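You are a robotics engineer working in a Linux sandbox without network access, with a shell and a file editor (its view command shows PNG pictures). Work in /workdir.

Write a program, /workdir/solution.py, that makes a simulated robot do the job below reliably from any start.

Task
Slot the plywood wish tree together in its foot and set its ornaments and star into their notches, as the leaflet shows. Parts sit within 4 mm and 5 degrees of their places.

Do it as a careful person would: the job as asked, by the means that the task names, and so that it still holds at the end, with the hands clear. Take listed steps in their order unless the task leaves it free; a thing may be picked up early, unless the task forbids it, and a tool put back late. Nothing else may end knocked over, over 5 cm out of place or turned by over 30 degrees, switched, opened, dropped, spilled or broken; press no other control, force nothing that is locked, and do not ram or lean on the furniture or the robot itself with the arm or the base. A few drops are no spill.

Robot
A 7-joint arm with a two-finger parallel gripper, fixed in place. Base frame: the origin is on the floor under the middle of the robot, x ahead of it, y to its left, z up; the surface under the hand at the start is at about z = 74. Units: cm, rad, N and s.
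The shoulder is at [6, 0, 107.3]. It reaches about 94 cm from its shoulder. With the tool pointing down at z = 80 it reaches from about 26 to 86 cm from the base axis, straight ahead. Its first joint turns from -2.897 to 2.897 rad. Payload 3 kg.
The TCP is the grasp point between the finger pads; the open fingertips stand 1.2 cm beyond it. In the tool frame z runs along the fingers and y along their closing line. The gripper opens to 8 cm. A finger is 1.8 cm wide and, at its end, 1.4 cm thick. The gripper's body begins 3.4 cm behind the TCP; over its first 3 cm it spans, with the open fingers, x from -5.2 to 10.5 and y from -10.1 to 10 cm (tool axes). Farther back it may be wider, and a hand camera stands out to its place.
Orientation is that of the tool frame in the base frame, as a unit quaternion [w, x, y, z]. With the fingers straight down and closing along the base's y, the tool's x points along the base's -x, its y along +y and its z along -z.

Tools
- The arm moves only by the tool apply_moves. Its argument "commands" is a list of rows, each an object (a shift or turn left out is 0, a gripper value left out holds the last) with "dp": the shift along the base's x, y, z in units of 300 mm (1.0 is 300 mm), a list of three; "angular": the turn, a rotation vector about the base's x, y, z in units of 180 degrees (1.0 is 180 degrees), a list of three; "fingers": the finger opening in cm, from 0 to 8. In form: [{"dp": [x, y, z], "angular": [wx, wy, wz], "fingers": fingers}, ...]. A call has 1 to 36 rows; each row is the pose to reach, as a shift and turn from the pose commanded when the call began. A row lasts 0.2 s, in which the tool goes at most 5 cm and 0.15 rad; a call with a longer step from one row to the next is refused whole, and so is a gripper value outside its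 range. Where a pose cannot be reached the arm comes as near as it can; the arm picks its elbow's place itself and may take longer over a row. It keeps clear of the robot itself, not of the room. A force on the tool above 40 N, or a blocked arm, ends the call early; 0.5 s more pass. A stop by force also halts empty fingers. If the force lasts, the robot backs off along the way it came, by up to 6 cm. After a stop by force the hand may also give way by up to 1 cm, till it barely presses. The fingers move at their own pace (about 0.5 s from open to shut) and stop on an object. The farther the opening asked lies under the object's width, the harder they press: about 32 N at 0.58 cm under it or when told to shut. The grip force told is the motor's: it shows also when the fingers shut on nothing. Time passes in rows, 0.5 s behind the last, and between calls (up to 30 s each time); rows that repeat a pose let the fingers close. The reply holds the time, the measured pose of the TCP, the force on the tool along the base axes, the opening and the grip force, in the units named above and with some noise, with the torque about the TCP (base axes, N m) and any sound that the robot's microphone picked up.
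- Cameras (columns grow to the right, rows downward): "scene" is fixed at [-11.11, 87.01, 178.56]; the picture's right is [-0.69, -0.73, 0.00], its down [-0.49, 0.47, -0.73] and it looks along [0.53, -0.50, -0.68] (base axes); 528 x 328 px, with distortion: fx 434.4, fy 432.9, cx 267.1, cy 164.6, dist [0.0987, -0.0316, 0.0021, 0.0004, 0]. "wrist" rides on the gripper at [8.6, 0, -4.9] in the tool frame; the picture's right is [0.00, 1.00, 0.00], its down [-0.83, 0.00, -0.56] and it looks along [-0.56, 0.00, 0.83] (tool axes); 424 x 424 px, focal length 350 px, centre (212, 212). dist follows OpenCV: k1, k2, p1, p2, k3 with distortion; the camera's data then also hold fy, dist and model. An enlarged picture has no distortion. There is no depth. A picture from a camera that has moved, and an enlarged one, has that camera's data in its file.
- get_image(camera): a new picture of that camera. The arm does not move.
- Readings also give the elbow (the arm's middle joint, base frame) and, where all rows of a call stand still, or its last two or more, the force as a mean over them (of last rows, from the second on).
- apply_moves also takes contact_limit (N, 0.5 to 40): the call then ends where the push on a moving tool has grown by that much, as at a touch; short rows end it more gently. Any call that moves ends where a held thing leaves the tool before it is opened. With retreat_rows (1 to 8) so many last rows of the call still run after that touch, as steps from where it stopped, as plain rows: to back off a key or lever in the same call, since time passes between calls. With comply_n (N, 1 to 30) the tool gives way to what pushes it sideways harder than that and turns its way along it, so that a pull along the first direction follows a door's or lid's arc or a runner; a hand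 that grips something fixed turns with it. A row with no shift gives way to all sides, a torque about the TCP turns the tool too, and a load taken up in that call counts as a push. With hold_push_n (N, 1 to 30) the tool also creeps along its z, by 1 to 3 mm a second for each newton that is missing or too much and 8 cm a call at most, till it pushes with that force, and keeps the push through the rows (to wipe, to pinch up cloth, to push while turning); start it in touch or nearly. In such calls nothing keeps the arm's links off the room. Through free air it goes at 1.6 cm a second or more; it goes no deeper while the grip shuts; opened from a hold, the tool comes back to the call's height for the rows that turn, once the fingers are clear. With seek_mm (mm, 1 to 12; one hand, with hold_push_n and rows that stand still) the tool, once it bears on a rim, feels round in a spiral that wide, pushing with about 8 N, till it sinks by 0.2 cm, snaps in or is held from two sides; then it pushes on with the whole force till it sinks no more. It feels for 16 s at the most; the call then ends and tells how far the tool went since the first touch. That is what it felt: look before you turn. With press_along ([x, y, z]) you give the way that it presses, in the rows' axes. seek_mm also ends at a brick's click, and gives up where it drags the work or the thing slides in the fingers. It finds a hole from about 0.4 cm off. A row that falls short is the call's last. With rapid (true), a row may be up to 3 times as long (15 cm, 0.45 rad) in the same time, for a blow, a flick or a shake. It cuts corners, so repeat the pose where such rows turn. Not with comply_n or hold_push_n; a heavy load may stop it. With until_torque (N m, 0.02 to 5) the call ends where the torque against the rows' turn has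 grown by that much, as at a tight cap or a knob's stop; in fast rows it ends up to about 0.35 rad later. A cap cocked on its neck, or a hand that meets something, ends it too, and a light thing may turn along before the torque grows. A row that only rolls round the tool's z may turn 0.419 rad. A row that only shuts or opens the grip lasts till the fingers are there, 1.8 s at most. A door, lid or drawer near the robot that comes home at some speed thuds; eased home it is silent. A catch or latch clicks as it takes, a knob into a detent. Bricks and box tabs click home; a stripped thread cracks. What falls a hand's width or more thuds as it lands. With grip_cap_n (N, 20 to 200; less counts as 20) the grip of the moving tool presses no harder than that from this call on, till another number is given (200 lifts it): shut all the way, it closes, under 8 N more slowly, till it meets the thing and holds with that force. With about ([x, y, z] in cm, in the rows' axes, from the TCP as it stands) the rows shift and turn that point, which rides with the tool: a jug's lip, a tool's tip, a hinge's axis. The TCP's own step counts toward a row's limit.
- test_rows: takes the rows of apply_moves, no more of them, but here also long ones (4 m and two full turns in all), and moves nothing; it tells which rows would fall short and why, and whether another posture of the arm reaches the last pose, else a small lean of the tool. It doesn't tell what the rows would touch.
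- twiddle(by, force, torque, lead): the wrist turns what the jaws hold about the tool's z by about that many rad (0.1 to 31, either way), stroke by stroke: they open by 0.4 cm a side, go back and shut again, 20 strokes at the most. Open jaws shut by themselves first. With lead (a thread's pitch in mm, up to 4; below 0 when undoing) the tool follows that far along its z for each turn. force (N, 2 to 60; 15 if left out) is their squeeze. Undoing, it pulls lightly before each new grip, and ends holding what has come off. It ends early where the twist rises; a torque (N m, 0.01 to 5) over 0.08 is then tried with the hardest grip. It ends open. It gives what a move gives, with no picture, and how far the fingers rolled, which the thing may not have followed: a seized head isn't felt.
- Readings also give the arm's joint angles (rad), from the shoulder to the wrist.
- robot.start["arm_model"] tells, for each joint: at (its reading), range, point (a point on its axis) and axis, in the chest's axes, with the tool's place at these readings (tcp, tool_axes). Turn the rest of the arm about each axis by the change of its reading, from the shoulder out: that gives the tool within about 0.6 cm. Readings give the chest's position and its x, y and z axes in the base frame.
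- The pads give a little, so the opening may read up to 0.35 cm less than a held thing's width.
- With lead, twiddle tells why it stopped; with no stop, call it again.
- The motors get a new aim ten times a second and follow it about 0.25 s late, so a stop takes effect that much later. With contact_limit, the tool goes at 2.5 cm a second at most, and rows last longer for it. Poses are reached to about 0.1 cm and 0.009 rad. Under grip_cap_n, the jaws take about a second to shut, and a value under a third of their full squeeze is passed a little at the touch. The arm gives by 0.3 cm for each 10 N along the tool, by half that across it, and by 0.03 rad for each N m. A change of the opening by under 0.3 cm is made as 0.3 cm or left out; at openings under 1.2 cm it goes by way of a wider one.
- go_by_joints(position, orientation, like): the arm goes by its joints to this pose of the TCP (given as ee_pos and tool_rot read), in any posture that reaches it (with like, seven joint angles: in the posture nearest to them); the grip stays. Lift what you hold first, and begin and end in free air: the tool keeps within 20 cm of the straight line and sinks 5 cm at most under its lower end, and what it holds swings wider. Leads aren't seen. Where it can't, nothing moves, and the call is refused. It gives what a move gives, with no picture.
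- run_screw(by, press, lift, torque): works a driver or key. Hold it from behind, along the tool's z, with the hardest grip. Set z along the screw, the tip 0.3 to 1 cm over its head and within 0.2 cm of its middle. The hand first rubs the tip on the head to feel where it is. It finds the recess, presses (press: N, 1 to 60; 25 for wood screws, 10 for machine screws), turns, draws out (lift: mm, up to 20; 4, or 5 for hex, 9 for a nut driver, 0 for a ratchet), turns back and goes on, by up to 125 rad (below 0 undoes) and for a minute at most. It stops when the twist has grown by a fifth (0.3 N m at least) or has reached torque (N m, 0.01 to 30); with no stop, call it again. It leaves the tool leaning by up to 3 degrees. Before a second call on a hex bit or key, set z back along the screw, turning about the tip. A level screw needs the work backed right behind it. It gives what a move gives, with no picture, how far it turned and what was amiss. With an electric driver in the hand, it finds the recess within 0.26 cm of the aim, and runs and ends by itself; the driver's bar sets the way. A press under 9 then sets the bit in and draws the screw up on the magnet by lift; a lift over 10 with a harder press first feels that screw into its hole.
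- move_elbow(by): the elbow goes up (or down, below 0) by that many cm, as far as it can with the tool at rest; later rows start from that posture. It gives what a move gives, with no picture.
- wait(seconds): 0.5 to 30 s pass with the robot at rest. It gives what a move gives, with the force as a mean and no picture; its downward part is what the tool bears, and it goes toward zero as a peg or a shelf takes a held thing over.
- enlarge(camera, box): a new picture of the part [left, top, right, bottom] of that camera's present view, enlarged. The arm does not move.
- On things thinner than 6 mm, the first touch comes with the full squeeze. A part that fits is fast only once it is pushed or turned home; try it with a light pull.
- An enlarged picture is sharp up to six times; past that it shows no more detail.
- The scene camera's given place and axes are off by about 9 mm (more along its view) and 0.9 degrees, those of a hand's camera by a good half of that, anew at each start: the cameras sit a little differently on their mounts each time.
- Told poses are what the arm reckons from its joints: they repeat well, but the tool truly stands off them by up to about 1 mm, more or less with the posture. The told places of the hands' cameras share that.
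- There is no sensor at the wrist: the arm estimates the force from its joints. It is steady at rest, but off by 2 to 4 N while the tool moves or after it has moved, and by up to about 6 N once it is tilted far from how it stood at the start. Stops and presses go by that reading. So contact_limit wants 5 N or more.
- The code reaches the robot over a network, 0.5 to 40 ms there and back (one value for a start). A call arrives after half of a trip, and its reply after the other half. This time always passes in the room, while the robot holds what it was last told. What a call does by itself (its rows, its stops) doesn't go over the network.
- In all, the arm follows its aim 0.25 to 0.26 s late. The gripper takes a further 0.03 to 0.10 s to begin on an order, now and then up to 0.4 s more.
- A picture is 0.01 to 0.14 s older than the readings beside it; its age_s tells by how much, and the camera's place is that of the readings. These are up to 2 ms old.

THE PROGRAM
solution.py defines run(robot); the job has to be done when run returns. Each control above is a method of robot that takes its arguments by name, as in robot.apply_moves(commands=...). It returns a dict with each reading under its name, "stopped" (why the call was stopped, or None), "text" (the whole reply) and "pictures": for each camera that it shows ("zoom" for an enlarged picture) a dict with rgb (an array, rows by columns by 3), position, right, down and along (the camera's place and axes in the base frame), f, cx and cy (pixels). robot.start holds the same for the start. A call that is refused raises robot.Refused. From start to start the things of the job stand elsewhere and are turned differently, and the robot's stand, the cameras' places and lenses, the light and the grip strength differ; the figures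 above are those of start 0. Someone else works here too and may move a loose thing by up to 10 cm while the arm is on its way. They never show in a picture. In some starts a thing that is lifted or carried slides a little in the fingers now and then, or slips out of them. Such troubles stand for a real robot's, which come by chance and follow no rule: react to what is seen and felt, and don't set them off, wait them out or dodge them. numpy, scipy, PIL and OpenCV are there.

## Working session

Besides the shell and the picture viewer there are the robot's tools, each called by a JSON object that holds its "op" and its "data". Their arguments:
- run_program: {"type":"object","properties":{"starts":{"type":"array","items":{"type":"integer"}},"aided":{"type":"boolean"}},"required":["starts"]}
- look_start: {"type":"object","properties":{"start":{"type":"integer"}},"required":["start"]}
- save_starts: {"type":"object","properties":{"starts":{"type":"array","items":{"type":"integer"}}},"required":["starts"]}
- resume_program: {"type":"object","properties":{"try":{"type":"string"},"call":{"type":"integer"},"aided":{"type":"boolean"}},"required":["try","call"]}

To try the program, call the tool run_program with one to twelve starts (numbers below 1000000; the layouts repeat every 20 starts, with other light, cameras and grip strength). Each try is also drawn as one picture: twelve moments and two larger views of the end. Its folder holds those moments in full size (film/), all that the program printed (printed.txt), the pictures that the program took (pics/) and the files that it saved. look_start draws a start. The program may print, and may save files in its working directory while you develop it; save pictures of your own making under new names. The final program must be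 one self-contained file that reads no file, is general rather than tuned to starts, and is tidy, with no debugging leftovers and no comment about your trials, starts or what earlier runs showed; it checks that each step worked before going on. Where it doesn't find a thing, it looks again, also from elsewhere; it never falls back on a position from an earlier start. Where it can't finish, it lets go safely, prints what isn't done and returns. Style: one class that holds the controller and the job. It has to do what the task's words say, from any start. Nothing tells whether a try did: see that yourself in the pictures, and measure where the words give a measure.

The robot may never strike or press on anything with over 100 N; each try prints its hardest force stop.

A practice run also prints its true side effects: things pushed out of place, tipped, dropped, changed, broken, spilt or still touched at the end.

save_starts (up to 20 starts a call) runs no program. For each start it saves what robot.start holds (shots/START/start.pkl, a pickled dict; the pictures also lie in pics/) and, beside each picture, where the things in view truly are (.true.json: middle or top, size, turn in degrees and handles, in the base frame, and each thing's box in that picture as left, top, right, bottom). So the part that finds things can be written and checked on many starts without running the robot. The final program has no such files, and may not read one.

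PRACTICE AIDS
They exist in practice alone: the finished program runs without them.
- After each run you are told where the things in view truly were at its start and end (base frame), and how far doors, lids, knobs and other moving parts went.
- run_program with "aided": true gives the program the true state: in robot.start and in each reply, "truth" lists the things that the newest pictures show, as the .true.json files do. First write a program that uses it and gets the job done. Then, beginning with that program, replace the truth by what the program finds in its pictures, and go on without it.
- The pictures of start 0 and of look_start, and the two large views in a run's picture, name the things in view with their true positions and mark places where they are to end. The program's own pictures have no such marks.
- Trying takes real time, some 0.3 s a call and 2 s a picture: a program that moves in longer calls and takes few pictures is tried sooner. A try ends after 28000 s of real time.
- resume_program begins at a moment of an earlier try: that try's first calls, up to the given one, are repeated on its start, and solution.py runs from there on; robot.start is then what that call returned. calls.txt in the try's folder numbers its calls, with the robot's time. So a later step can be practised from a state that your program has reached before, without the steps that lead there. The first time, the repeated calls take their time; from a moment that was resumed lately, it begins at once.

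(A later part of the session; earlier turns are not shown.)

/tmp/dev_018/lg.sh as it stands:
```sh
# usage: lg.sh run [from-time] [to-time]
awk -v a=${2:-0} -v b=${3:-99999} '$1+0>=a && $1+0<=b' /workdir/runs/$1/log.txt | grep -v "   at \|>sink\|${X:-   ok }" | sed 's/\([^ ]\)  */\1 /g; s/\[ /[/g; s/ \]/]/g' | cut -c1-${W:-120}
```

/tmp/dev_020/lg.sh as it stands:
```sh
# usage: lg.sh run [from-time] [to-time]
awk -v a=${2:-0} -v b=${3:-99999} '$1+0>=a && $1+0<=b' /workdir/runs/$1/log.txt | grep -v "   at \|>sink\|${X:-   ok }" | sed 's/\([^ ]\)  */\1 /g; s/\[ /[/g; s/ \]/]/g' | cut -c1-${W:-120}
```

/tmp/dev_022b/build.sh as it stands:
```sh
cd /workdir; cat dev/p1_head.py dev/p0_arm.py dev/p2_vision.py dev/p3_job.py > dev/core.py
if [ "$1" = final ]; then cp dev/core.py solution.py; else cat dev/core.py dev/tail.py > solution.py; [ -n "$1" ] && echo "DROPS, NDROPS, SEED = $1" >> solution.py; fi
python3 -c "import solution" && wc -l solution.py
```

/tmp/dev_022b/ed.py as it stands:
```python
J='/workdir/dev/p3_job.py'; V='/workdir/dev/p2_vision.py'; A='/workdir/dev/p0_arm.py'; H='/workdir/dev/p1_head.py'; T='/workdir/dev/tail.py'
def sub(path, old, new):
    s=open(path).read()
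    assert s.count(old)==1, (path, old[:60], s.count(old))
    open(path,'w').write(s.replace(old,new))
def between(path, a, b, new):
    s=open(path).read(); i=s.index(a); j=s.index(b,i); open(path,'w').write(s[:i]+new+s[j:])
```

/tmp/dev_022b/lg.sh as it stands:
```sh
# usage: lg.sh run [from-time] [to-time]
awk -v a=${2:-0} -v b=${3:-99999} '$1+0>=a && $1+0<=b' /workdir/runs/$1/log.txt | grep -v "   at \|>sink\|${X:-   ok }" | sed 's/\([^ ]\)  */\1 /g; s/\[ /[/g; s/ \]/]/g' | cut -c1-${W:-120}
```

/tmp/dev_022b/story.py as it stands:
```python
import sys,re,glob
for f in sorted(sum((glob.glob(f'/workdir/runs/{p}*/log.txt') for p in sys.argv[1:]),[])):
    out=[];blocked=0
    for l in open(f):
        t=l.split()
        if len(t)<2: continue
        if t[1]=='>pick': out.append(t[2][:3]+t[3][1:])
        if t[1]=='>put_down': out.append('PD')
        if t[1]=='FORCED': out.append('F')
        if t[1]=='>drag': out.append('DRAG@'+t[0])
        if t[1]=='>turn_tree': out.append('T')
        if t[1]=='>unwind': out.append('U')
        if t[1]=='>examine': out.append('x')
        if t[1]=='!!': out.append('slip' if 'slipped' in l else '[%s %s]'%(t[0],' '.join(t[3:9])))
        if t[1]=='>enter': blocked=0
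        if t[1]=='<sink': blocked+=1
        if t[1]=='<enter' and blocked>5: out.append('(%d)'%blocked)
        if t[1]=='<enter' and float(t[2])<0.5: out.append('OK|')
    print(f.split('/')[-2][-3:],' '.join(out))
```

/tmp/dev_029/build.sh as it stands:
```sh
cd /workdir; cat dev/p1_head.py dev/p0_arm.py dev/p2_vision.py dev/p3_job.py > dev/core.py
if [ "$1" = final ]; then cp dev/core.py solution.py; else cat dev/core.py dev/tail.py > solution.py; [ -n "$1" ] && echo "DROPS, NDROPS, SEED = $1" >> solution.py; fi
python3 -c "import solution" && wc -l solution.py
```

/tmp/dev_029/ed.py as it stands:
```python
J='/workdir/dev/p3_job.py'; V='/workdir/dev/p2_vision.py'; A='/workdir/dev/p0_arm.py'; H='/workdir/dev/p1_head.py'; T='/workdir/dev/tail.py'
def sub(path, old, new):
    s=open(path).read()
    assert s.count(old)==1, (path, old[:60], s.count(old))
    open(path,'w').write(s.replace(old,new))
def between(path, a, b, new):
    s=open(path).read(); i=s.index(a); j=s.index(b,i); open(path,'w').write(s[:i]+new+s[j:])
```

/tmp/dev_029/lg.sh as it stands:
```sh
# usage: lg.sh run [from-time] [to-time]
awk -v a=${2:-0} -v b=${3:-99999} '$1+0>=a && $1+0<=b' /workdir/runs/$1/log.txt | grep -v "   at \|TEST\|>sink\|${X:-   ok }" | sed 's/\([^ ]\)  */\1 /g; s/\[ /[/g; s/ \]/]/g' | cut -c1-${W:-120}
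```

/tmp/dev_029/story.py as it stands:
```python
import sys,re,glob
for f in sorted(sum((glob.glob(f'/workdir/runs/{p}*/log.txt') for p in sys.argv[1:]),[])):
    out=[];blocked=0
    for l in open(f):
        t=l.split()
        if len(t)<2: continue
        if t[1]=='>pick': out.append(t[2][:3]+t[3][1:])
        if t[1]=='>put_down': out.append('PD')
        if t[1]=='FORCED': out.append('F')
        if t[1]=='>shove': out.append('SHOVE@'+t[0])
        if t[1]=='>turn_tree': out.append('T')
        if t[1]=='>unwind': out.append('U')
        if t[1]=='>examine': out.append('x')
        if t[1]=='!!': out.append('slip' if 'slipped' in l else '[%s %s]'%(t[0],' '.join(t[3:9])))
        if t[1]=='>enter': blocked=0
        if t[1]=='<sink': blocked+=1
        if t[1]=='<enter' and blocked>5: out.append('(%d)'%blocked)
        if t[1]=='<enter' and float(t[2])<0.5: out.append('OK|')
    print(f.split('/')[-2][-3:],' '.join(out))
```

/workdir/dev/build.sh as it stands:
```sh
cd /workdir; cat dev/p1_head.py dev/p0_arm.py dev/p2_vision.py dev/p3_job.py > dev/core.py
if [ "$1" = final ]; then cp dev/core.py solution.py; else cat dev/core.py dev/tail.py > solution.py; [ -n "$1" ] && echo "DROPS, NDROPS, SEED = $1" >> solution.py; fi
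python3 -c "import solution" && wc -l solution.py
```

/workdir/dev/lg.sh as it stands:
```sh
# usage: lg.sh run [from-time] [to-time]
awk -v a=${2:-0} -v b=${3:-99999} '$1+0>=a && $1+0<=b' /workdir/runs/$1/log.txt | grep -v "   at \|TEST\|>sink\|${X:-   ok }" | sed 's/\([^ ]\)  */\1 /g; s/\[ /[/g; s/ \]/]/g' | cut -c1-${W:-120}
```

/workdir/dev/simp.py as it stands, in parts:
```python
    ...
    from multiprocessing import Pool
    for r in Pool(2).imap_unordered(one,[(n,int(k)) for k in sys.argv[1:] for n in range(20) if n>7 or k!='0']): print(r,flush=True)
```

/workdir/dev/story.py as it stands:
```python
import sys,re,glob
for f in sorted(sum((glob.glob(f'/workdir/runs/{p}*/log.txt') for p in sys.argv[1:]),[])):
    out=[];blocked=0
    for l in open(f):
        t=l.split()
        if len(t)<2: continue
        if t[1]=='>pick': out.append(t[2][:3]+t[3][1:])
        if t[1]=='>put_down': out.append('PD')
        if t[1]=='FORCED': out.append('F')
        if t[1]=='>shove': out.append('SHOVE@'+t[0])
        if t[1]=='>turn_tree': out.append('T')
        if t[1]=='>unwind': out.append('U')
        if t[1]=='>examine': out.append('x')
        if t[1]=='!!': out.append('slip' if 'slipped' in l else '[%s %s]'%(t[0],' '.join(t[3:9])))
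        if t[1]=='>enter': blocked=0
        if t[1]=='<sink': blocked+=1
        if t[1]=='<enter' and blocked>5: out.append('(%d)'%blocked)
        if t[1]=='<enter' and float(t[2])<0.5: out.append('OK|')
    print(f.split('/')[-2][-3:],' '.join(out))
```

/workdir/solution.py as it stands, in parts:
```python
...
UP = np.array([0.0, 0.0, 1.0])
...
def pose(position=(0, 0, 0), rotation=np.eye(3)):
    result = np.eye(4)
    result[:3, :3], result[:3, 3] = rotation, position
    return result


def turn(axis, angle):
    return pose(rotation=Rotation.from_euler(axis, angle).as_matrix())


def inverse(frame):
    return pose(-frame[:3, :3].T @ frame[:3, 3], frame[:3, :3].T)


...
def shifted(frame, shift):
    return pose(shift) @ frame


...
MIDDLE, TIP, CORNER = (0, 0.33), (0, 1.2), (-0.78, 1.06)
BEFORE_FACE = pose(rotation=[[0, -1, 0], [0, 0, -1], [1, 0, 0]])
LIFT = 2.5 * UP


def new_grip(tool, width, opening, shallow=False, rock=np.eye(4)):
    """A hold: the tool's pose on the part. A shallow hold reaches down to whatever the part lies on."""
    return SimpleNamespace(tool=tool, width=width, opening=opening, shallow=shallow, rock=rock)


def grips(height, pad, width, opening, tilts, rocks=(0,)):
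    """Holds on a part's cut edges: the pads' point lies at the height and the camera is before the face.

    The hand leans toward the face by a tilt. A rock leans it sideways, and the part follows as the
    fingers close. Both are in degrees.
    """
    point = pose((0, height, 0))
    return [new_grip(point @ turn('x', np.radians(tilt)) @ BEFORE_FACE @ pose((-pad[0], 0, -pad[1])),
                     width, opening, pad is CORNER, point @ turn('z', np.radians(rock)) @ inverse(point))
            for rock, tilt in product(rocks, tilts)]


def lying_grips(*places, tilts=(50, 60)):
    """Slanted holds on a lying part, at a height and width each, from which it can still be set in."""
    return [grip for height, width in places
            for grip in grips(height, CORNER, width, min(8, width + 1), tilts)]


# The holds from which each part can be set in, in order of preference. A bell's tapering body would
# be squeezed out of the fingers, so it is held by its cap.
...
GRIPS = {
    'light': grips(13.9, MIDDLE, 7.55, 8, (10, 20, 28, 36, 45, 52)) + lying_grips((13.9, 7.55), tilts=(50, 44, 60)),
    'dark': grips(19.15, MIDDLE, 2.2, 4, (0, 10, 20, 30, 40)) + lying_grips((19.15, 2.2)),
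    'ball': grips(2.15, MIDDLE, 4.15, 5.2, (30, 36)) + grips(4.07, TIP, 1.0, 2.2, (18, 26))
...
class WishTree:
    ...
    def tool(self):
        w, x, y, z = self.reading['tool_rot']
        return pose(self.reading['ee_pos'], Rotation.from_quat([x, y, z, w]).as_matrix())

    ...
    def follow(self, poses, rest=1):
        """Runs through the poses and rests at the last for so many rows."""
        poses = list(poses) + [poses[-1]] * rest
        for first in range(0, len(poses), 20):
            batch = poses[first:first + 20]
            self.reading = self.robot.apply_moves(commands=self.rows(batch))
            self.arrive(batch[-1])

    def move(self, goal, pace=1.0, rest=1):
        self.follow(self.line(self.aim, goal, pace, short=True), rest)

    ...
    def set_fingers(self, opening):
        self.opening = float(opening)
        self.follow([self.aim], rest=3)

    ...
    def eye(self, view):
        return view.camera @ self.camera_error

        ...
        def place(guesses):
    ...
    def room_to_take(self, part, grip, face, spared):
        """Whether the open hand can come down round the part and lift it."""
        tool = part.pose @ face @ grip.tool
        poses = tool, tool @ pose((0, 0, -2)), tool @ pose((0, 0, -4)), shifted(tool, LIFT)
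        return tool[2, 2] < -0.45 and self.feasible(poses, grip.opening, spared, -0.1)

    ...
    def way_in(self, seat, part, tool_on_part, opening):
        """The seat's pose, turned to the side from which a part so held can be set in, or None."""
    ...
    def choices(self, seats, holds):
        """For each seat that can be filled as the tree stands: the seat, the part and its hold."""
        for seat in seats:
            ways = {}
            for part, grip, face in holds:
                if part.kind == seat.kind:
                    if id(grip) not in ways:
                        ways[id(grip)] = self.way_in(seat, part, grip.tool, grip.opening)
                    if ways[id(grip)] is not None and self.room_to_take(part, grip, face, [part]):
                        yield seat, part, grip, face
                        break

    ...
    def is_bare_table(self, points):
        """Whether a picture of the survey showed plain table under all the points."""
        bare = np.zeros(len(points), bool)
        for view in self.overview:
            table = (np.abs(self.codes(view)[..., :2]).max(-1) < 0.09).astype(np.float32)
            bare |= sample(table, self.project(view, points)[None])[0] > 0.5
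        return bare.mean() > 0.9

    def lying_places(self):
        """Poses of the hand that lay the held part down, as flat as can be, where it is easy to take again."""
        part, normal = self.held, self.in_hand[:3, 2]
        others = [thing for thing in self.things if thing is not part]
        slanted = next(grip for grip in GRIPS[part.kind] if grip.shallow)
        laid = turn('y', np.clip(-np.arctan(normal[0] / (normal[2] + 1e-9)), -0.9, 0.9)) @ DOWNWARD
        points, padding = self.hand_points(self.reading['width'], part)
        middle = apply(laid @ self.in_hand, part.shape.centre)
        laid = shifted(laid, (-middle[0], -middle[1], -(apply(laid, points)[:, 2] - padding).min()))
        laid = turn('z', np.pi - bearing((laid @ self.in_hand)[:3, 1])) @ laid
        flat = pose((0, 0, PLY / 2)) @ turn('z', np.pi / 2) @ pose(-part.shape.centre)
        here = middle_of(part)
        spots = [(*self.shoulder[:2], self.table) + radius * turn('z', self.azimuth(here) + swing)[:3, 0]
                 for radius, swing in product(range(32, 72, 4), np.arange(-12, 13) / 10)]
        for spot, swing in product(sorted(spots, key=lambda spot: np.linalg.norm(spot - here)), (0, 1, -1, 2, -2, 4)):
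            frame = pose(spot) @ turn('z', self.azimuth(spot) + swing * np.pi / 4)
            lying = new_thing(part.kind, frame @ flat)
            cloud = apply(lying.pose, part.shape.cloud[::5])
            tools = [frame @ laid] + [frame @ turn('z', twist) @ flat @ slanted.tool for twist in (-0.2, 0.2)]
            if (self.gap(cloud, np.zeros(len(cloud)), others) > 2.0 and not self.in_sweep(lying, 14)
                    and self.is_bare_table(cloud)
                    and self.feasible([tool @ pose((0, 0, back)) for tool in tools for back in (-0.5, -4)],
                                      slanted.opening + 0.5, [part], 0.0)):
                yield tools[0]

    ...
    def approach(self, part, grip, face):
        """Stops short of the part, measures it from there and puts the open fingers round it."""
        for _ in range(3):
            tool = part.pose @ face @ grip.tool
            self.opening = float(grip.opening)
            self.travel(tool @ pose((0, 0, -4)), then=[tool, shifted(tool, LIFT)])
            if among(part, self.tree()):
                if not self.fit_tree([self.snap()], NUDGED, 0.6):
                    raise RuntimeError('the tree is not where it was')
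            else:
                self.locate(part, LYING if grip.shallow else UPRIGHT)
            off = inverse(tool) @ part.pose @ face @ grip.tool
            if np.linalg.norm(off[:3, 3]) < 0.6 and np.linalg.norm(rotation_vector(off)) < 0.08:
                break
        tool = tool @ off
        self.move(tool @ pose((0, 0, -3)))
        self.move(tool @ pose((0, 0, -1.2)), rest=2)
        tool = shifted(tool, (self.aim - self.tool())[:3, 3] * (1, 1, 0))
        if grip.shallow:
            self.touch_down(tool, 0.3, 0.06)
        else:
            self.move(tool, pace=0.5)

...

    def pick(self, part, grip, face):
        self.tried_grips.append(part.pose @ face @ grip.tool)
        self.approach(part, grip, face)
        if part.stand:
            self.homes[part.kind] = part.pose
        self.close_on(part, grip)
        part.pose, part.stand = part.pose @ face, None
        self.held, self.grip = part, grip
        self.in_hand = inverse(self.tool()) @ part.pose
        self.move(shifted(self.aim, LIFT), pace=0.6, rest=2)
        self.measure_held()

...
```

View /workdir/dev/m.png

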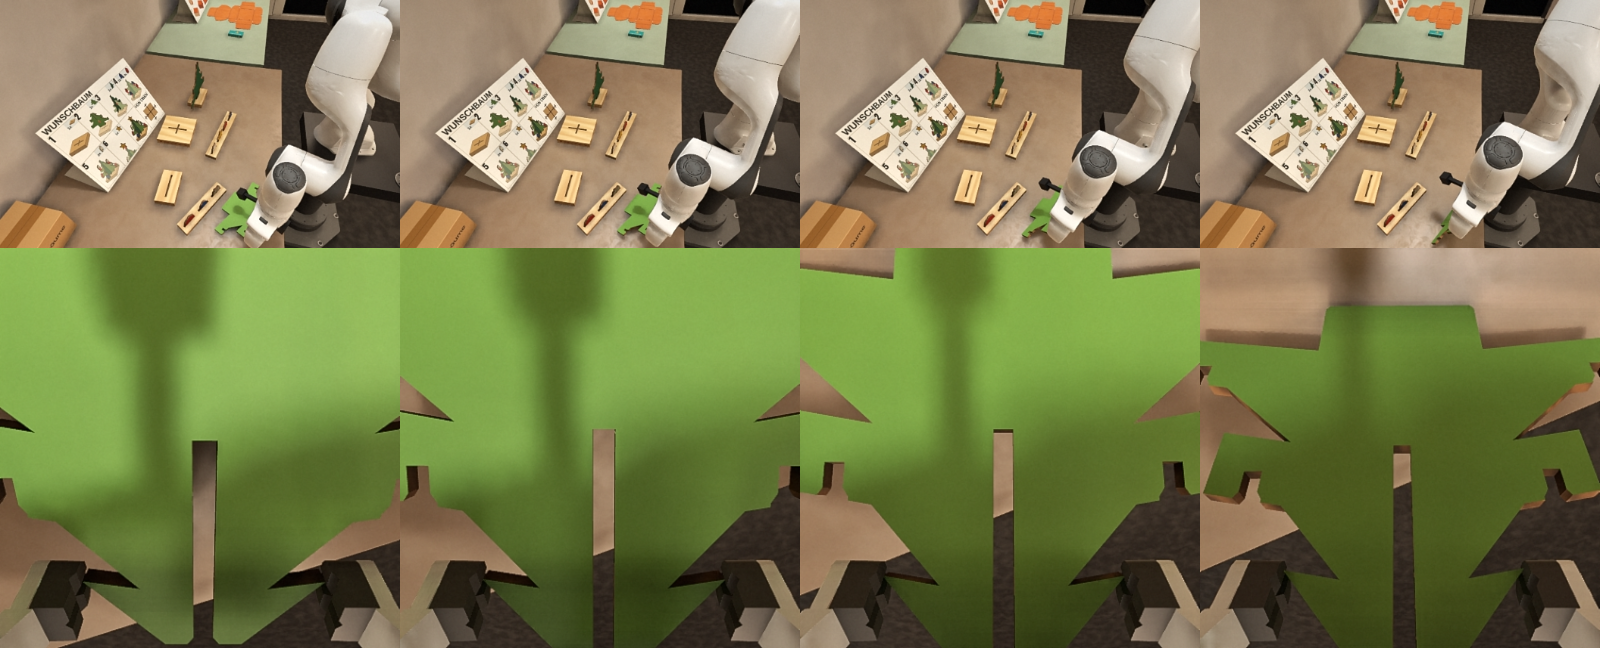

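```bash
cd /workdir && cat > /tmp/e.py <<'E'
from ed import *
between(H,'def new_grip(','def grips(','''def new_grip(tool, width, opening, shallow=False, rock=np.eye(4)):
    """A hold: the tool's pose on the part as it is taken, and as it is carried.

    A shallow hold reaches down to whatever the part lies on.
    """
    return SimpleNamespace(tool=tool, carried=tool, lever=0, width=width, opening=opening, shallow=shallow, rock=rock)


def lifted(place, grip):
    """Where the hand is when it has taken a part up from this pose."""
    return shifted(place @ grip.tool, 2.5 * UP + grip.lever * (UP - place[:3, 1]))


''')
between(H,'def lying_grips','# The holds from which','''def lying_grips(*places):
    """Slanted holds on a lying part, at a height and width each, from which it can still be set in."""
    return [grip for height, width in places
            for grip in grips(height, CORNER, width, min(8, width + 1), (50, 60))]


def raising_grip(height, width):
    """A hold from above on a lying panel, in which it swivels as it is stood up."""
    taken, carried = grips(height, (0, 0.9), width, min(8, width + 1), (90, 0))
    taken.shallow, taken.carried, taken.lever = True, carried.tool @ pose((0, 0, SLIDE)), height
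    return taken


''')
sub(H,"lying_grips((13.9, 7.55), tilts=(50, 44, 60))","[raising_grip(13.9, 7.55)]")
sub(H,"lying_grips((19.15, 2.2))","[raising_grip(19.15, 2.2)]")
sub(H,"LIFT = 2.5 * UP\n","SLIDE = 0.6  # How much farther the fingers go onto a panel that has been stood up.\n")
sub(J,"shifted(tool, LIFT)\n        return","lifted(part.pose @ face, grip)\n        return")
sub(J,"then=[tool, shifted(tool, LIFT)]","then=[tool, lifted(part.pose @ face, grip)]")
sub(J,"self.way_in(seat, part, grip.tool, grip.opening)","self.way_in(seat, part, grip.carried, grip.opening)")
sub(J,"""        self.move(shifted(self.aim, LIFT), pace=0.6, rest=2)
""","""        if grip.lever:
            self.stand_up(part, grip)
        self.move(shifted(self.aim, 2.5 * UP), pace=0.6, rest=2)
""")
sub(J,"""    def pick(self, part, grip, face):""",'''    def stand_up(self, part, grip):
        """Raises a lying panel about its lower end in a slack grip, and grips it again when it stands."""
        start, hinge = self.aim, part.pose
        angles = np.linspace(0, np.arctan2(hinge[2, 2], hinge[2, 1]), 40)
        shifts = [grip.lever * (hinge @ turn('x', angle) - hinge)[:3, 1] for angle in angles]
        slides = SLIDE * np.clip(np.linspace(-4, 1, len(angles)), 0, 1)
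        self.set_fingers(self.reading['width'])
        self.follow([shifted(start, shift - slide * UP) for shift, slide in zip(shifts, slides)])
        self.set_fingers(0)
        self.in_hand = inverse(self.tool()) @ hinge @ turn('x', angles[-1])

    def pick(self, part, grip, face):''')
sub(J,"""            tools = [frame @ laid] + [frame @ turn('z', twist) @ flat @ slanted.tool for twist in (-0.2, 0.2)]
""","""            tools = [frame @ laid, lifted(lying.pose, again)]
            tools += [frame @ turn('z', twist) @ flat @ again.tool for twist in (-0.2, 0.2)]
""")
sub(J,"slanted = next(grip","again = next(grip")
sub(J,"slanted.opening + 0.5","again.opening + 0.5")
sub(J,"return bare.mean() > 0.9","return bare.mean() > 0.95")
E
PYTHONPATH=dev python3 /tmp/e.py && sh dev/build.sh && cd dev && sed -i "s/ if n>7 or k!='0'//" simp.py && time OMP_NUM_THREADS=1 timeout 560 python3 simp.py 0 1; pkill -f simp.py;  cd /workdir && sh dev/build.sh "['light','dark'], 1, 1"; echo 'STEPS[:] = STEPS[:2]' >> solution.py
```

```text
1857 solution.py
0/0 light r72 h161: lig7.5/90 dar2.2/-0 DONE 2s
1/0 light r71 h-25: lig7.5/90 dar2.2/-0 DONE 3s
3/0 light r91 h54: lig2.9/90 PD lig7.5/90 dar2.2/-0 DONE 7s
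2/0 light r76 h-44: lig2.9/90 PD lig7.5/90 PD lig2.9/90 PD lig7.5/90 dar2.2/-0 DONE 13s
5/0 light r69 h165: lig2.9/90 PD lig7.5/90 dar2.2/-0 DONE 4s
6/0 light r69 h128: lig7.5/90 PD lig7.5/90 dar2.2/-0 DONE 4s
7/0 light r56 h50: lig7.5/90 dar2.2/-0 DONE 3s
4/0 light r90 h45: lig2.9/90 PD !found no free way for the ar PD lig7.5/90 dar2.2/10 DONE 28s
8/0 light r93 h-11: TIMEOUT
10/0 light r81 h-124: lig7.5/90 PD lig7.5/90 dar2.2/-0 DONE 5s
11/0 light r57 h-22: lig2.9/90 PD lig7.5/90 dar2.2/-0 DONE 5s
9/0 light r104 h-92: TIMEOUT
12/0 light r52 h47: lig2.9/90 PD lig7.5/90 dar2.2/10 DONE 5s
13/0 light r49 h-106: lig7.5/90 PD lig7.5/90 dar2.2/-0 DONE 5s
14/0 light r57 h-100: lig7.5/90 PD lig7.5/90 dar2.2/-0 DONE 4s
15/0 light r84 h-63: lig2.9/90 PD lig7.5/90 dar2.2/-0 DONE 6s
16/0 light r64 h-88: lig7.5/90 dar2.2/-0 DONE 4s
17/0 light r77 h86: lig7.5/90 dar2.2/-0 DONE 3s
18/0 light r62 h108: lig7.5/90 dar2.2/-0 DONE 3s
0/1 dark r83 h-145: dar2.2/90 PD dar2.2/90 DONE 3s
19/0 light r70 h41: lig7.5/90 dar2.2/-0 DONE 4s
1/1 dark r63 h51: dar2.2/90 DONE 2s
2/1 dark r71 h169: dar2.2/90 PD dar2.2/90 DONE 2s
3/1 dark r87 h-19: dar5.2/116 PD dar2.2/90 DONE 4s
4/1 dark r63 h35: T-15/1.5 dar2.2/90 DONE 5s
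5/1 dark r70 h-109: dar5.2/90 PD dar2.2/90 DONE 3s
6/1 dark r51 h-57: dar2.2/90 PD dar2.2/90 DONE 4s
8/1 dark r55 h62: dar2.2/90 DONE 2s
7/1 dark r66 h120: dar5.2/90 PD dar2.2/90 DONE 6s
10/1 dark r81 h-163: dar2.2/90 PD dar2.2/90 DONE 3s
9/1 dark r65 h135: dar5.2/90 PD T-30/1.5 dar2.2/90 DONE 13s
12/1 dark r72 h90: T-30/3.0 dar2.2/90 DONE 10s
11/1 dark r51 h-107: dar5.2/90 PD dar2.2/90 DONE 21s
13/1 dark r61 h-137: dar5.2/90 PD dar2.2/90 DONE 3s
15/1 dark r67 h86: dar2.2/90 DONE 3s
14/1 dark r80 h69: dar5.2/90 PD dar2.2/90 DONE 5s
16/1 dark r72 h50: dar5.2/90 PD dar2.2/90 DONE 3s
18/1 dark r66 h-91: dar2.2/90 DONE 2s
17/1 dark r57 h-9: dar5.2/90 PD dar2.2/90 DONE 4s
19/1 dark r77 h106: dar2.2/90 DONE 2s
1858 solution.py
real	2m37.550s
user	5m1.639s
sys	0m0.994s
```

{"op": "run_program", "data": {"starts": [123,125,132,121]}}

```text
start 123: the program ran to its end; ended at 550 s after 348 calls; force stops 0; side effects: none; picture: runs/032_start123/film.png
truly, at the start (base frame, cm): tree foot middle [70.3, 11.6, 75.3], turned -179.0 degrees; light green tree panel middle [65.8, 37.7, 83.1], turned -87.0 degrees; dark green tree panel middle [66.6, -11.5, 84.9], turned -93.0 degrees; ball ornament middle [55.8, 47.7, 76.9], turned -120.0 degrees; bell ornament middle [52.5, 42.0, 76.9], turned -120.0 degrees; parcel ornament middle [49.2, 36.3, 76.9], turned -120.0 degrees; parcel ornament middle [53.1, 18.6, 76.9], turned -101.0 degrees; star ornament middle [51.8, 12.1, 77.4], turned -101.0 degrees; ball ornament middle [50.5, 5.6, 76.9], turned -101.0 degrees; bell ornament middle [49.2, -0.8, 76.9], turned -101.0 degrees; ornament holder middle [52.5, 42.0, 74.8], turned -120.0 degrees; ornament holder middle [51.2, 8.9, 74.8], turned -101.0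 degrees; panel holder middle [65.8, 37.7, 75.2], turned -87.0 degrees
truly, at the end (base frame, cm): tree foot middle [70.3, 11.6, 75.3], turned -179.0 degrees; light green tree panel middle [45.5, 15.2, 76.1], turned -153.0 degrees; dark green tree panel middle [66.6, -11.5, 84.9], turned -93.0 degrees; ball ornament middle [55.7, 47.8, 76.9], turned -122.0 degrees; bell ornament middle [52.3, 42.2, 76.9], turned -122.0 degrees; parcel ornament middle [48.8, 36.5, 76.9], turned -122.0 degrees; parcel ornament middle [54.7, 18.0, 76.9], turned -102.0 degrees; star ornament middle [53.1, 10.7, 77.5], turned -102.0 degrees; ball ornament middle [51.6, 4.7, 76.9], turned -103.0 degrees; bell ornament middle [50.2, -1.8, 76.9], turned -102.0 degrees; ornament holder middle [52.3, 7.9, 74.8], turned -102.0 degrees
setback: the light slipped out of the fingers
setback: stopped in row 8: the held thing left the tool; the commanded pose is now the measured one
setback: the light cannot be set in as it is held
setback: the light cannot be set in as it is held
setback: stopped in row 5: the held thing left the tool; the commanded pose is now the measured one
setback: the tree is not where it was
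not done: light (not set), dark (not set)
filled -- --

start 125: the program ran to its end; ended at 310 s after 252 calls; force stops 0; side effects: none; picture: runs/032_start125/film.png
truly, at the start (base frame, cm): tree foot middle [71.7, 12.2, 75.3], turned 150.0 degrees; light green tree panel middle [72.1, 40.8, 83.1], turned -101.0 degrees; dark green tree panel middle [69.9, -17.5, 84.9], turned -124.0 degrees; ball ornament middle [51.1, 36.5, 76.9], turned -97.0 degrees; bell ornament middle [50.3, 29.9, 76.9], turned -97.0 degrees; parcel ornament middle [49.4, 23.4, 76.9], turned -97.0 degrees; parcel ornament middle [51.5, 11.8, 76.9], turned -88.0 degrees; star ornament middle [51.7, 5.2, 77.4], turned -88.0 degrees; ball ornament middle [51.9, -1.4, 76.9], turned -88.0 degrees; bell ornament middle [52.2, -8.0, 76.9], turned -88.0 degrees; ornament holder middle [51.8, 1.9, 74.8], turned -88.0 degrees
truly, at the end (base frame, cm): tree foot middle [71.7, 12.2, 75.3], turned 150.0 degrees; light green tree panel middle [71.7, 12.2, 83.3], turned -30.0 degrees; dark green tree panel middle [71.7, 12.2, 85.1], turned 60.0 degrees; ball ornament middle [51.1, 36.5, 76.9], turned -97.0 degrees; bell ornament middle [50.3, 29.9, 76.9], turned -97.0 degrees; parcel ornament middle [49.4, 23.4, 76.9], turned -97.0 degrees; parcel ornament middle [51.5, 11.8, 76.9], turned -88.0 degrees; star ornament middle [51.7, 5.2, 77.4], turned -88.0 degrees; ball ornament middle [51.9, -1.4, 76.9], turned -88.0 degrees; bell ornament middle [52.2, -8.0, 76.9], turned -88.0 degrees
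setback: the dark slipped out of the fingers
the tree is finished
filled li da

start 132: the program ran to its end; ended at 324 s after 243 calls; force stops 0; side effects: none; picture: runs/032_start132/film.png
truly, at the start (base frame, cm): tree foot middle [43.9, 67.3, 75.3], turned 10.0 degrees; light green tree panel middle [25.2, 85.3, 83.1], turned -20.0 degrees; dark green tree panel middle [54.9, 48.0, 84.9], turned -66.0 degrees; ball ornament middle [20.8, 65.5, 76.9], turned -33.0 degrees; bell ornament middle [26.3, 61.9, 76.9], turned -33.0 degrees; parcel ornament middle [31.9, 58.3, 76.9], turned -33.0 degrees; parcel ornament middle [42.0, 44.8, 76.9], turned -64.0 degrees; star ornament middle [44.9, 38.8, 77.4], turned -64.0 degrees; ball ornament middle [47.8, 32.9, 76.9], turned -64.0 degrees; bell ornament middle [50.8, 27.0, 76.9], turned -64.0 degrees; ornament holder middle [26.3, 61.9, 74.8], turned -33.0 degrees
truly, at the end (base frame, cm): tree foot middle [43.9, 67.3, 75.3], turned 10.0 degrees; light green tree panel middle [43.9, 67.3, 83.3], turned -170.0 degrees; dark green tree panel middle [43.9, 67.3, 85.1], turned -80.0 degrees; ball ornament middle [20.8, 65.5, 76.9], turned -33.0 degrees; bell ornament middle [26.3, 61.9, 76.9], turned -33.0 degrees; parcel ornament middle [31.9, 58.3, 76.9], turned -33.0 degrees; parcel ornament middle [42.0, 44.8, 76.9], turned -64.0 degrees; star ornament middle [44.9, 38.8, 77.4], turned -64.0 degrees; ball ornament middle [47.8, 32.9, 76.9], turned -64.0 degrees; bell ornament middle [50.8, 27.0, 76.9], turned -64.0 degrees
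setback: the light slipped out of the fingers
the tree is finished
filled li da

start 121: the program ran to its end; ended at 431 s after 272 calls; force stops 0; side effects: none; picture: runs/032_start121/film.png
truly, at the start (base frame, cm): tree foot middle [52.7, 23.5, 75.3], turned 82.0 degrees; light green tree panel middle [72.8, 51.0, 83.1], turned -116.0 degrees; dark green tree panel middle [65.9, 8.3, 84.9], turned -88.0 degrees; ball ornament middle [59.7, 56.3, 76.9], turned -94.0 degrees; bell ornament middle [59.3, 49.8, 76.9], turned -94.0 degrees; parcel ornament middle [58.9, 43.2, 76.9], turned -94.0 degrees; parcel ornament middle [55.1, 9.3, 76.9], turned -99.0 degrees; star ornament middle [54.1, 2.8, 77.4], turned -99.0 degrees; ball ornament middle [53.0, -3.8, 76.9], turned -99.0 degrees; bell ornament middle [52.0, -10.3, 76.9], turned -99.0 degrees; ornament holder middle [53.6, -0.5, 74.8], turned -99.0 degrees; panel holder middle [65.9, 8.3, 75.2], turned -88.0 degrees
truly, at the end (base frame, cm): tree foot middle [52.7, 23.4, 75.3], turned 82.0 degrees; light green tree panel middle [67.7, 33.1, 74.3], turned -26.0 degrees; dark green tree panel middle [65.9, 8.3, 84.9], turned -88.0 degrees; ball ornament middle [59.8, 56.6, 76.9], turned -93.0 degrees; bell ornament middle [59.4, 49.9, 76.9], turned -93.0 degrees; parcel ornament middle [59.0, 44.0, 76.9], turned -94.0 degrees; parcel ornament middle [55.1, 9.3, 76.9], turned -99.0 degrees; star ornament middle [54.1, 2.8, 77.4], turned -99.0 degrees; ball ornament middle [53.0, -3.8, 76.9], turned -99.0 degrees; bell ornament middle [52.0, -10.3, 76.9], turned -99.0 degrees
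setback: the light slipped out of the fingers
setback: stopped in row 5: the held thing left the tool; the commanded pose is now the measured one
setback: stopped in row 10: the held thing left the tool; the commanded pose is now the measured one
setback: the light slipped out of the fingers
setback: the light slipped out of the fingers
setback: the light slipped out of the fingers
not done: light (not set), dark (not set)
filled -- --
```

```bash
cd /workdir && python3 dev/story.py 032 | cut -c1-400; W=130 sh dev/lg.sh 032_start121 110 440 | grep -v "detect\|rack\|holder\|search\|examine" | head -50; grep "   at " runs/032_start121/log.txt | awk '$1>=125 && $1<=160' | cut -c1-130
```

```text
121 lig7.5/28 F slip x lig7.5/90 [134 stopped in row 5: the held] PD x lig7.5/90 [187 stopped in row 10: the held] PD x SHOVE@230 U x lig7.5/90 slip x lig7.5/90 slip x lig7.5/90 slip
123 lig7.5/10 F slip x lig7.5/101 PD x lig7.5/90 [183 stopped in row 8: the held] PD x lig7.5/90 [260 the light cannot be set in] PD U x lig7.5/90 [361 the light cannot be set in] PD x U lig7.5/90 [444 stopped in row 5: the held] PD x lig7.5/90 [519 the tree is not where it] PD
125 lig7.5/10 U (6) OK| dar2.2/-0 F slip x dar2.2/90 OK|
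132 lig7.5/28 F slip x lig7.5/90 PD x lig7.5/90 OK| dar2.2/10 OK|
 110 >pick light w7.5/90 
 134 !! pick stopped in row 5: the held thing left the tool; the commanded pose is now the measured one
 134 >put_down
 146 <sink x -0.04 z 0.98 yaw 0.010 h 0.94 aim [40.51 74.38]
 163 >pick light w7.5/90 
 187 !! pick stopped in row 10: the held thing left the tool; the commanded pose is now the measured one
 187 >put_down
 202 <sink x -0.13 z 0.34 yaw 0.002 h -0.00 aim [40.17 74.36]
 220 fit light v30 0.96 [64.02 34.15 74.75] d0.29 r0.3
 220 >find_tree
 230 >shove light 
 248 >unwind 
 306 >find_tree
 316 >pick light w7.5/90 
 342 !! pick the light slipped out of the fingers
 356 fit light v41 0.94 [64.32 26.85 74.33] d0.30 r0.7
 356 >pick light w7.5/90 
 384 !! pick the light slipped out of the fingers
 398 fit light v45 0.95 [64.35 26.69 74.37] d0.34 r0.6
 398 >pick light w7.5/90 
 427 !! pick the light slipped out of the fingers
 125     at [67.99 41.36 75.94] e [ 0.05  0.02 -0.02] [-3 -8 -2] F [-0.7, 3.0, -1.1] w 7.49 
 127     at [68.01 41.35 75.96] e [ 0.07  0.01 -0.  ] [-3 -8 -2] F [-1.4, 3.0, -1.5] w 7.57 
 134     at [64.72 36.71 88.1 ] e [ 6.31  5.6  -2.18] [-3 -8 -2] F [-0.9, 2.8, -1.3] w 7.45 q [ 0.79  0.74 -0.32  1.5   0.37  1.06
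 140     at [50.96 40.27 77.81] e [ 0.05 -0.01  0.05] [0 0 6] F [0.2, 1.9, 1.1] w 7.45 q [ 1.26  0.73 -0.53  1.96  0.61  0.61  1.0
 141      at [50.93 40.33 77.36] e [0.02 0.05 0.1 ] [ 2 -2  0] F [-1.1, 2.1, 2.0] w 7.43 
 142      at [50.9  40.32 76.9 ] e [-0.01  0.04  0.14] [ 4 -3  1] F [-2.2, 2.5, 2.9] w 7.43 
 144      at [50.93 40.32 76.55] e [0.01 0.07 0.24] [ 7 -6  2] F [-2.9, 4.0, 4.8] w 7.45 
 145      at [50.97 40.34 76.27] e [0.05 0.09 0.21] [ 6 -8  0] F [-2.0, 3.9, 4.6] w 7.48 
 146      at [50.99 40.36 76.24] e [0.07 0.11 0.43] [  9 -12  -1] F [-4.4, 2.2, 9.7] w 7.42 
 147     at [50.93 40.31 76.43] e [0.01 0.06 0.19] [ 3 -5 -1] F [-2.6, 2.3, 2.4] w 7.43 
 148     at [50.93 40.27 76.58] e [0.01 0.02 0.34] [ 6 -8 -1] F [-2.4, 1.9, 2.6] w 7.97 
 151     at [50.9  40.19 80.24] e [-0.   -0.07  0.  ] [ 2 -4 -1] F [-1.6, 1.2, -1.4] w 7.99 q [ 1.28  0.68 -0.55  1.98  0.58  0.64
 156     at [ 38.66  38.74 103.97] e [ 0.04  0.04 -0.02] [ 2 -1 -3] F [-0.7, 2.8, -0.4] w 7.99 q [ 1.36 -0.01 -0.5   2.14  0.02  1
 160      at [ 59.16  30.74 103.69] e [ 0.03 -0.02 -0.04] [ 0 -2  3] F [-2.0, 1.9, -0.9] w 7.99 q [ 1.1   0.4  -0.64  1.68  0.13  
```

```bash
cd /workdir && W=130 sh dev/lg.sh 032_start123 150 550 | grep -v "detect\|rack\|holder\|search\|examine" | head -60
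```

```text
 160 >pick light w7.5/90 
 183 !! pick stopped in row 8: the held thing left the tool; the commanded pose is now the measured one
 183 >put_down
 207 <sink x 0.11 z 0.42 yaw -0.002 h 0.20 aim [42.07 74.37]
 228 >pick light w7.5/90 
 260 fit light v33 0.09 [36.59 26.41 76.78] d0.21 r2.3
 260 >insert light
 260 !! insert the light cannot be set in as it is held
 260 >put_down
 284 <sink x 0.03 z 1.97 yaw 0.001 h 1.66 aim [38.9 74.3]
 289 >unwind 
 312 >find_tree
 324 >pick light w7.5/90 
 361 fit light v41 0.08 [38.76 39.42 76.86] d0.08 r1.6
 361 >insert light
 361 !! insert the light cannot be set in as it is held
 361 >put_down
 390 <sink x -0.04 z 0.42 yaw 0.003 h -0.01 aim [31.99 74.33]
 407 >find_tree
 414 >unwind 
 424 >pick light w7.5/90 
 444 !! pick stopped in row 5: the held thing left the tool; the commanded pose is now the measured one
 444 >put_down
 455 <sink x 0.08 z 0.45 yaw 0.001 h 0.01 aim [31.85 74.29]
 473 >pick light w7.5/90 
 505 fit light v53 0.10 [31.57 49.59 76.78] d0.25 r2.6
 505 fit light v53 0.45 [19.13 58.54 89.34] d1.66 r13.0
 505 >insert light
 519 fit light v55 0.09 [70.9 12.16 78.17] d0.27 r3.4
 519 fit light v55 0.39 [70.48 -2.53 89.22] d1.25 r10.8
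 519 fit foot v55 0.00 [70.26 11.66 75.29] d0.00 r0.0
 519 !! insert the tree is not where it was
 519 >put_down
 542 <sink x 0.01 z 0.13 yaw 0.002 h -0.16 aim [36.49 74.24]
```

```bash
cd /workdir && python3 dev/vw.py x 032_start123:33 032_start123:34 032_start123:41 032_start123:53;  grep "   at " runs/032_start123/log.txt | awk '($1>=170 && $1<=185) || ($1>=240 && $1<=262)' | cut -c1-110; grep "   at " runs/032_start121/log.txt | awk '($1>=175 && $1<=188) || ($1>=328 && $1<=343)' | cut -c1-110
```

```text
 170     at [44.33 13.88 75.5 ] e [ 0.08 -0.04  0.15] [10 -6 -5] F [-0.8, -1.9, 4.8] w 8.0 
 172     at [44.33 13.9  75.41] e [ 0.08 -0.02  0.26] [ 14 -14  -5] F [-1.4, -2.2, 7.0] w 8.0 
 172     at [44.27 13.91 75.48] e [ 0.02 -0.01  0.01] [ 8 -5 -5] F [-1.0, -1.8, 4.6] w 8.0 
 174     at [44.28 13.9  75.5 ] e [ 0.03 -0.02  0.03] [ 6 -4 -7] F [-2.3, -1.3, 3.7] w 7.45 
 175     at [44.29 13.9  75.5 ] e [ 0.04 -0.02  0.03] [ 9 -3 -5] F [-2.7, -2.5, 2.5] w 7.54 
 183     at [40.75 20.11 87.63] e [ 3.37 -5.89 -1.15] [ 9  0 -5] F [-1.4, -2.1, 1.3] w 7.41 q [-0.05 -0.04  0.
 240     at [44.04 14.57 75.37] e [-0.  0. -0.] [ 0  0 -3] F [-1.2, -1.7, 1.5] w 8.0 
 241     at [44.05 14.58 75.25] e [0.01 0.01 0.08] [ 0  2 -3] F [-2.0, -0.6, 5.3] w 8.0 
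 242     at [44.05 14.58 75.25] e [0.01 0.01 0.28] [ 0  0 -3] F [-3.1, -0.7, 11.3] w 8.0 
 243     at [44.04 14.58 75.25] e [-0.    0.01 -0.06] [ 0  0 -3] F [-1.7, -1.3, 1.8] w 8.0 
 245     at [44.05 14.58 75.25] e [ 0.01  0.01 -0.06] [ 0  2 -3] F [-1.8, -0.4, 1.7] w 7.47 
 247     at [44.05 14.58 75.26] e [ 0.01  0.01 -0.05] [ 0  2 -3] F [-2.2, -0.9, 1.2] w 7.47 
 257     at [37.04 26.63 88.59] e [-0.02  0.04 -0.02] [ 0  0 -3] F [-0.4, -2.3, 1.1] w 7.47 q [-0.74 -0.65  1.
 258     at [37.04 26.63 88.59] e [-0.02  0.04 -0.02] [ 0  0 -3] F [-0.6, -2.2, 1.8] w 7.47 
 260     at [37.04 26.6  91.05] e [-0.02  0.01 -0.06] [ 0  0 -3] F [-1.6, -0.6, -0.8] w 7.47 q [-0.66 -0.68  1
 175     at [68.61 40.5  75.65] e [0.04 0.05 0.18] [-3 -5  0] F [-0.7, 2.1, 2.5] w 7.99 
 176     at [68.55 40.4  75.68] e [-0.02 -0.05 -0.03] [-3  0  2] F [-0.3, 1.6, -0.3] w 7.99 
 178     at [68.58 40.44 75.72] e [ 0.01 -0.01  0.01] [-2 -2  0] F [-1.4, 1.6, -0.5] w 7.49 
 179     at [68.58 40.44 75.72] e [ 0.01 -0.01  0.01] [-2 -2  0] F [-0.9, 1.7, -1.0] w 7.57 
 187     at [63.19 35.73 90.39] e [ 5.37  3.79 -1.01] [-3  0  0] F [-1.3, 1.7, -1.7] w 7.45 q [ 0.97  0.75 -0.
 328     at [67.11 41.22 75.61] e [-0.01 -0.04 -0.01] [ 0  5 -2] F [-1.2, 1.1, -1.0] w 7.48 
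 330     at [67.12 41.22 75.62] e [ 0.   -0.04  0.  ] [ 0  4 -2] F [-1.1, 1.2, -1.2] w 7.48 
 340     at [65.11 27.52 88.88] e [ 0.01  0.01 -0.03] [ 2  1 -1] F [-1.7, 1.6, -1.0] w 7.45 q [ 0.55  0.54 -0.
 342     at [65.11 27.52 88.88] e [ 0.01  0.01 -0.03] [ 2  1 -1] F [-1.7, 1.5, -0.9] w 0.0 
```

View /workdir/dev/m.png

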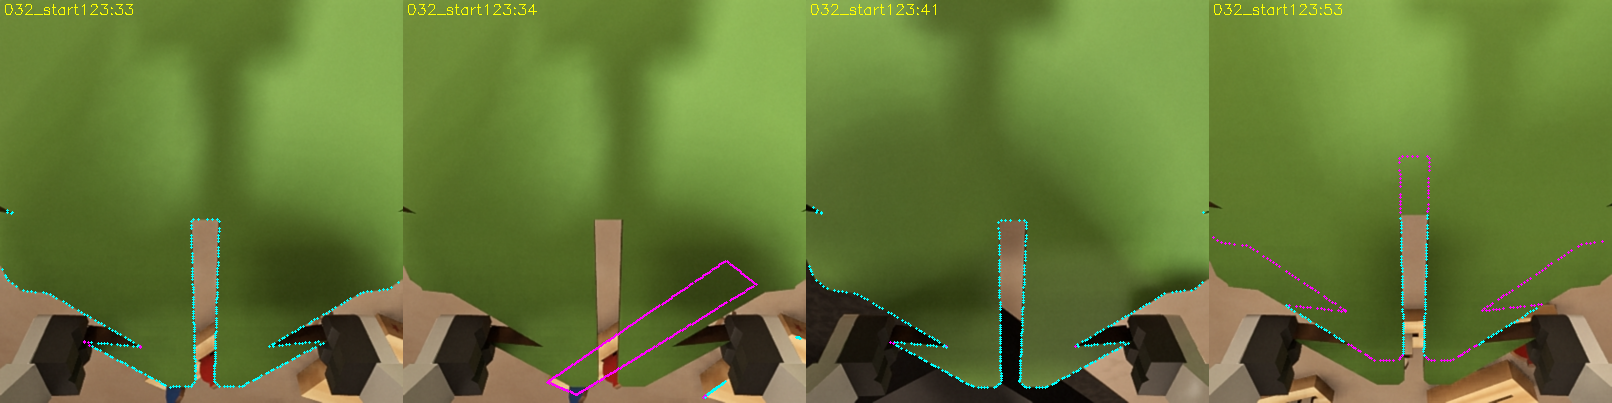

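```bash
cd /workdir && cat > /tmp/e.py <<'E'
from ed import *
between(H,'def lifted(','def grips(','''def lifted(place, grip):
    """Where the hand is when it has taken a part up from this pose."""
    raised = place @ turn('x', np.arctan2(place[2, 2], place[2, 1])) if grip.lever else place
    return shifted(raised @ grip.carried, 2.5 * UP)


''')
between(H,'def raising_grip','# The holds from which','''def raising_grip(height, width):
    """A hold from above on a lying panel, in which it swivels as it is stood up."""
    taken, carried = grips(height, (0, 0.9), width, min(8, width + 1), (90, 90 - np.degrees(SWIVEL)))
    taken.shallow, taken.carried, taken.lever = True, shifted(carried.tool, (0, -SLIDE, 0)), height
    return taken


''')
sub(H,"SLIDE = 0.6  # How much farther the fingers go onto a panel that has been stood up.\n","SWIVEL, SLIDE = 0.95, 0.6  # How far a panel turns and slides between the fingers as it is stood up.\n")
between(J,"    def stand_up(","    def pick(",'''    def stand_up(self, part, grip):
        """Raises a lying panel about its lower end in a slack grip, and grips it again when it stands."""
        hinge, pivot, slack = part.pose, pose((0, grip.lever, 0)), self.reading['width'] - 0.05
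        angle, hold = np.arctan2(hinge[2, 2], hinge[2, 1]), inverse(hinge @ pivot) @ self.aim
        self.set_fingers(grip.opening)
        self.set_fingers(slack)
        self.follow([shifted(hinge @ turn('x', share * angle) @ pivot @ turn('x', -share * SWIVEL) @ hold,
                             -max(0, 4 * share - 3) * SLIDE * UP) for share in np.linspace(0, 1, 39)])
        self.set_fingers(0)
        self.in_hand = inverse(self.tool()) @ hinge @ turn('x', angle)

''')
E
PYTHONPATH=dev python3 /tmp/e.py && sh dev/build.sh && cd dev && time OMP_NUM_THREADS=1 timeout 560 python3 simp.py 0 1 | grep -v "PD [a-z]*[0-9.]*/90 \(dar2.2/-0 \)\?DONE\|: [a-z]*[0-9.]*/90 \(dar2.2/-0 \)\?DONE"; pkill -f simp.py;  cd /workdir && sh dev/build.sh "['light','dark'], 1, 1"; echo 'STEPS[:] = STEPS[:2]' >> solution.py
```

```text
1858 solution.py
4/0 light r90 h45: lig2.9/90 PD lig7.5/90 dar2.2/10 DONE 5s
8/0 light r93 h-11: TIMEOUT
9/0 light r104 h-92: TIMEOUT
12/0 light r52 h47: lig2.9/90 PD lig7.5/90 dar2.2/10 DONE 3s
0/1 dark r83 h-145: dar2.2/90 PD T-30/1.5 dar2.2/90 DONE 5s
3/1 dark r87 h-19: dar5.2/116 PD T-45/1.5 dar2.2/90 DONE 5s
9/1 dark r65 h135: dar5.2/90 PD T30/0.0 dar2.2/90 DONE 10s
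13/1 dark r61 h-137: dar5.2/90 PD T30/0.0 dar2.2/90 DONE 5s
18/1 dark r66 h-91: dar5.2/90 PD T-45/0.0 dar2.2/90 DONE 7s
1859 solution.py
real	2m6.036s
user	4m8.261s
sys	0m1.074s
```

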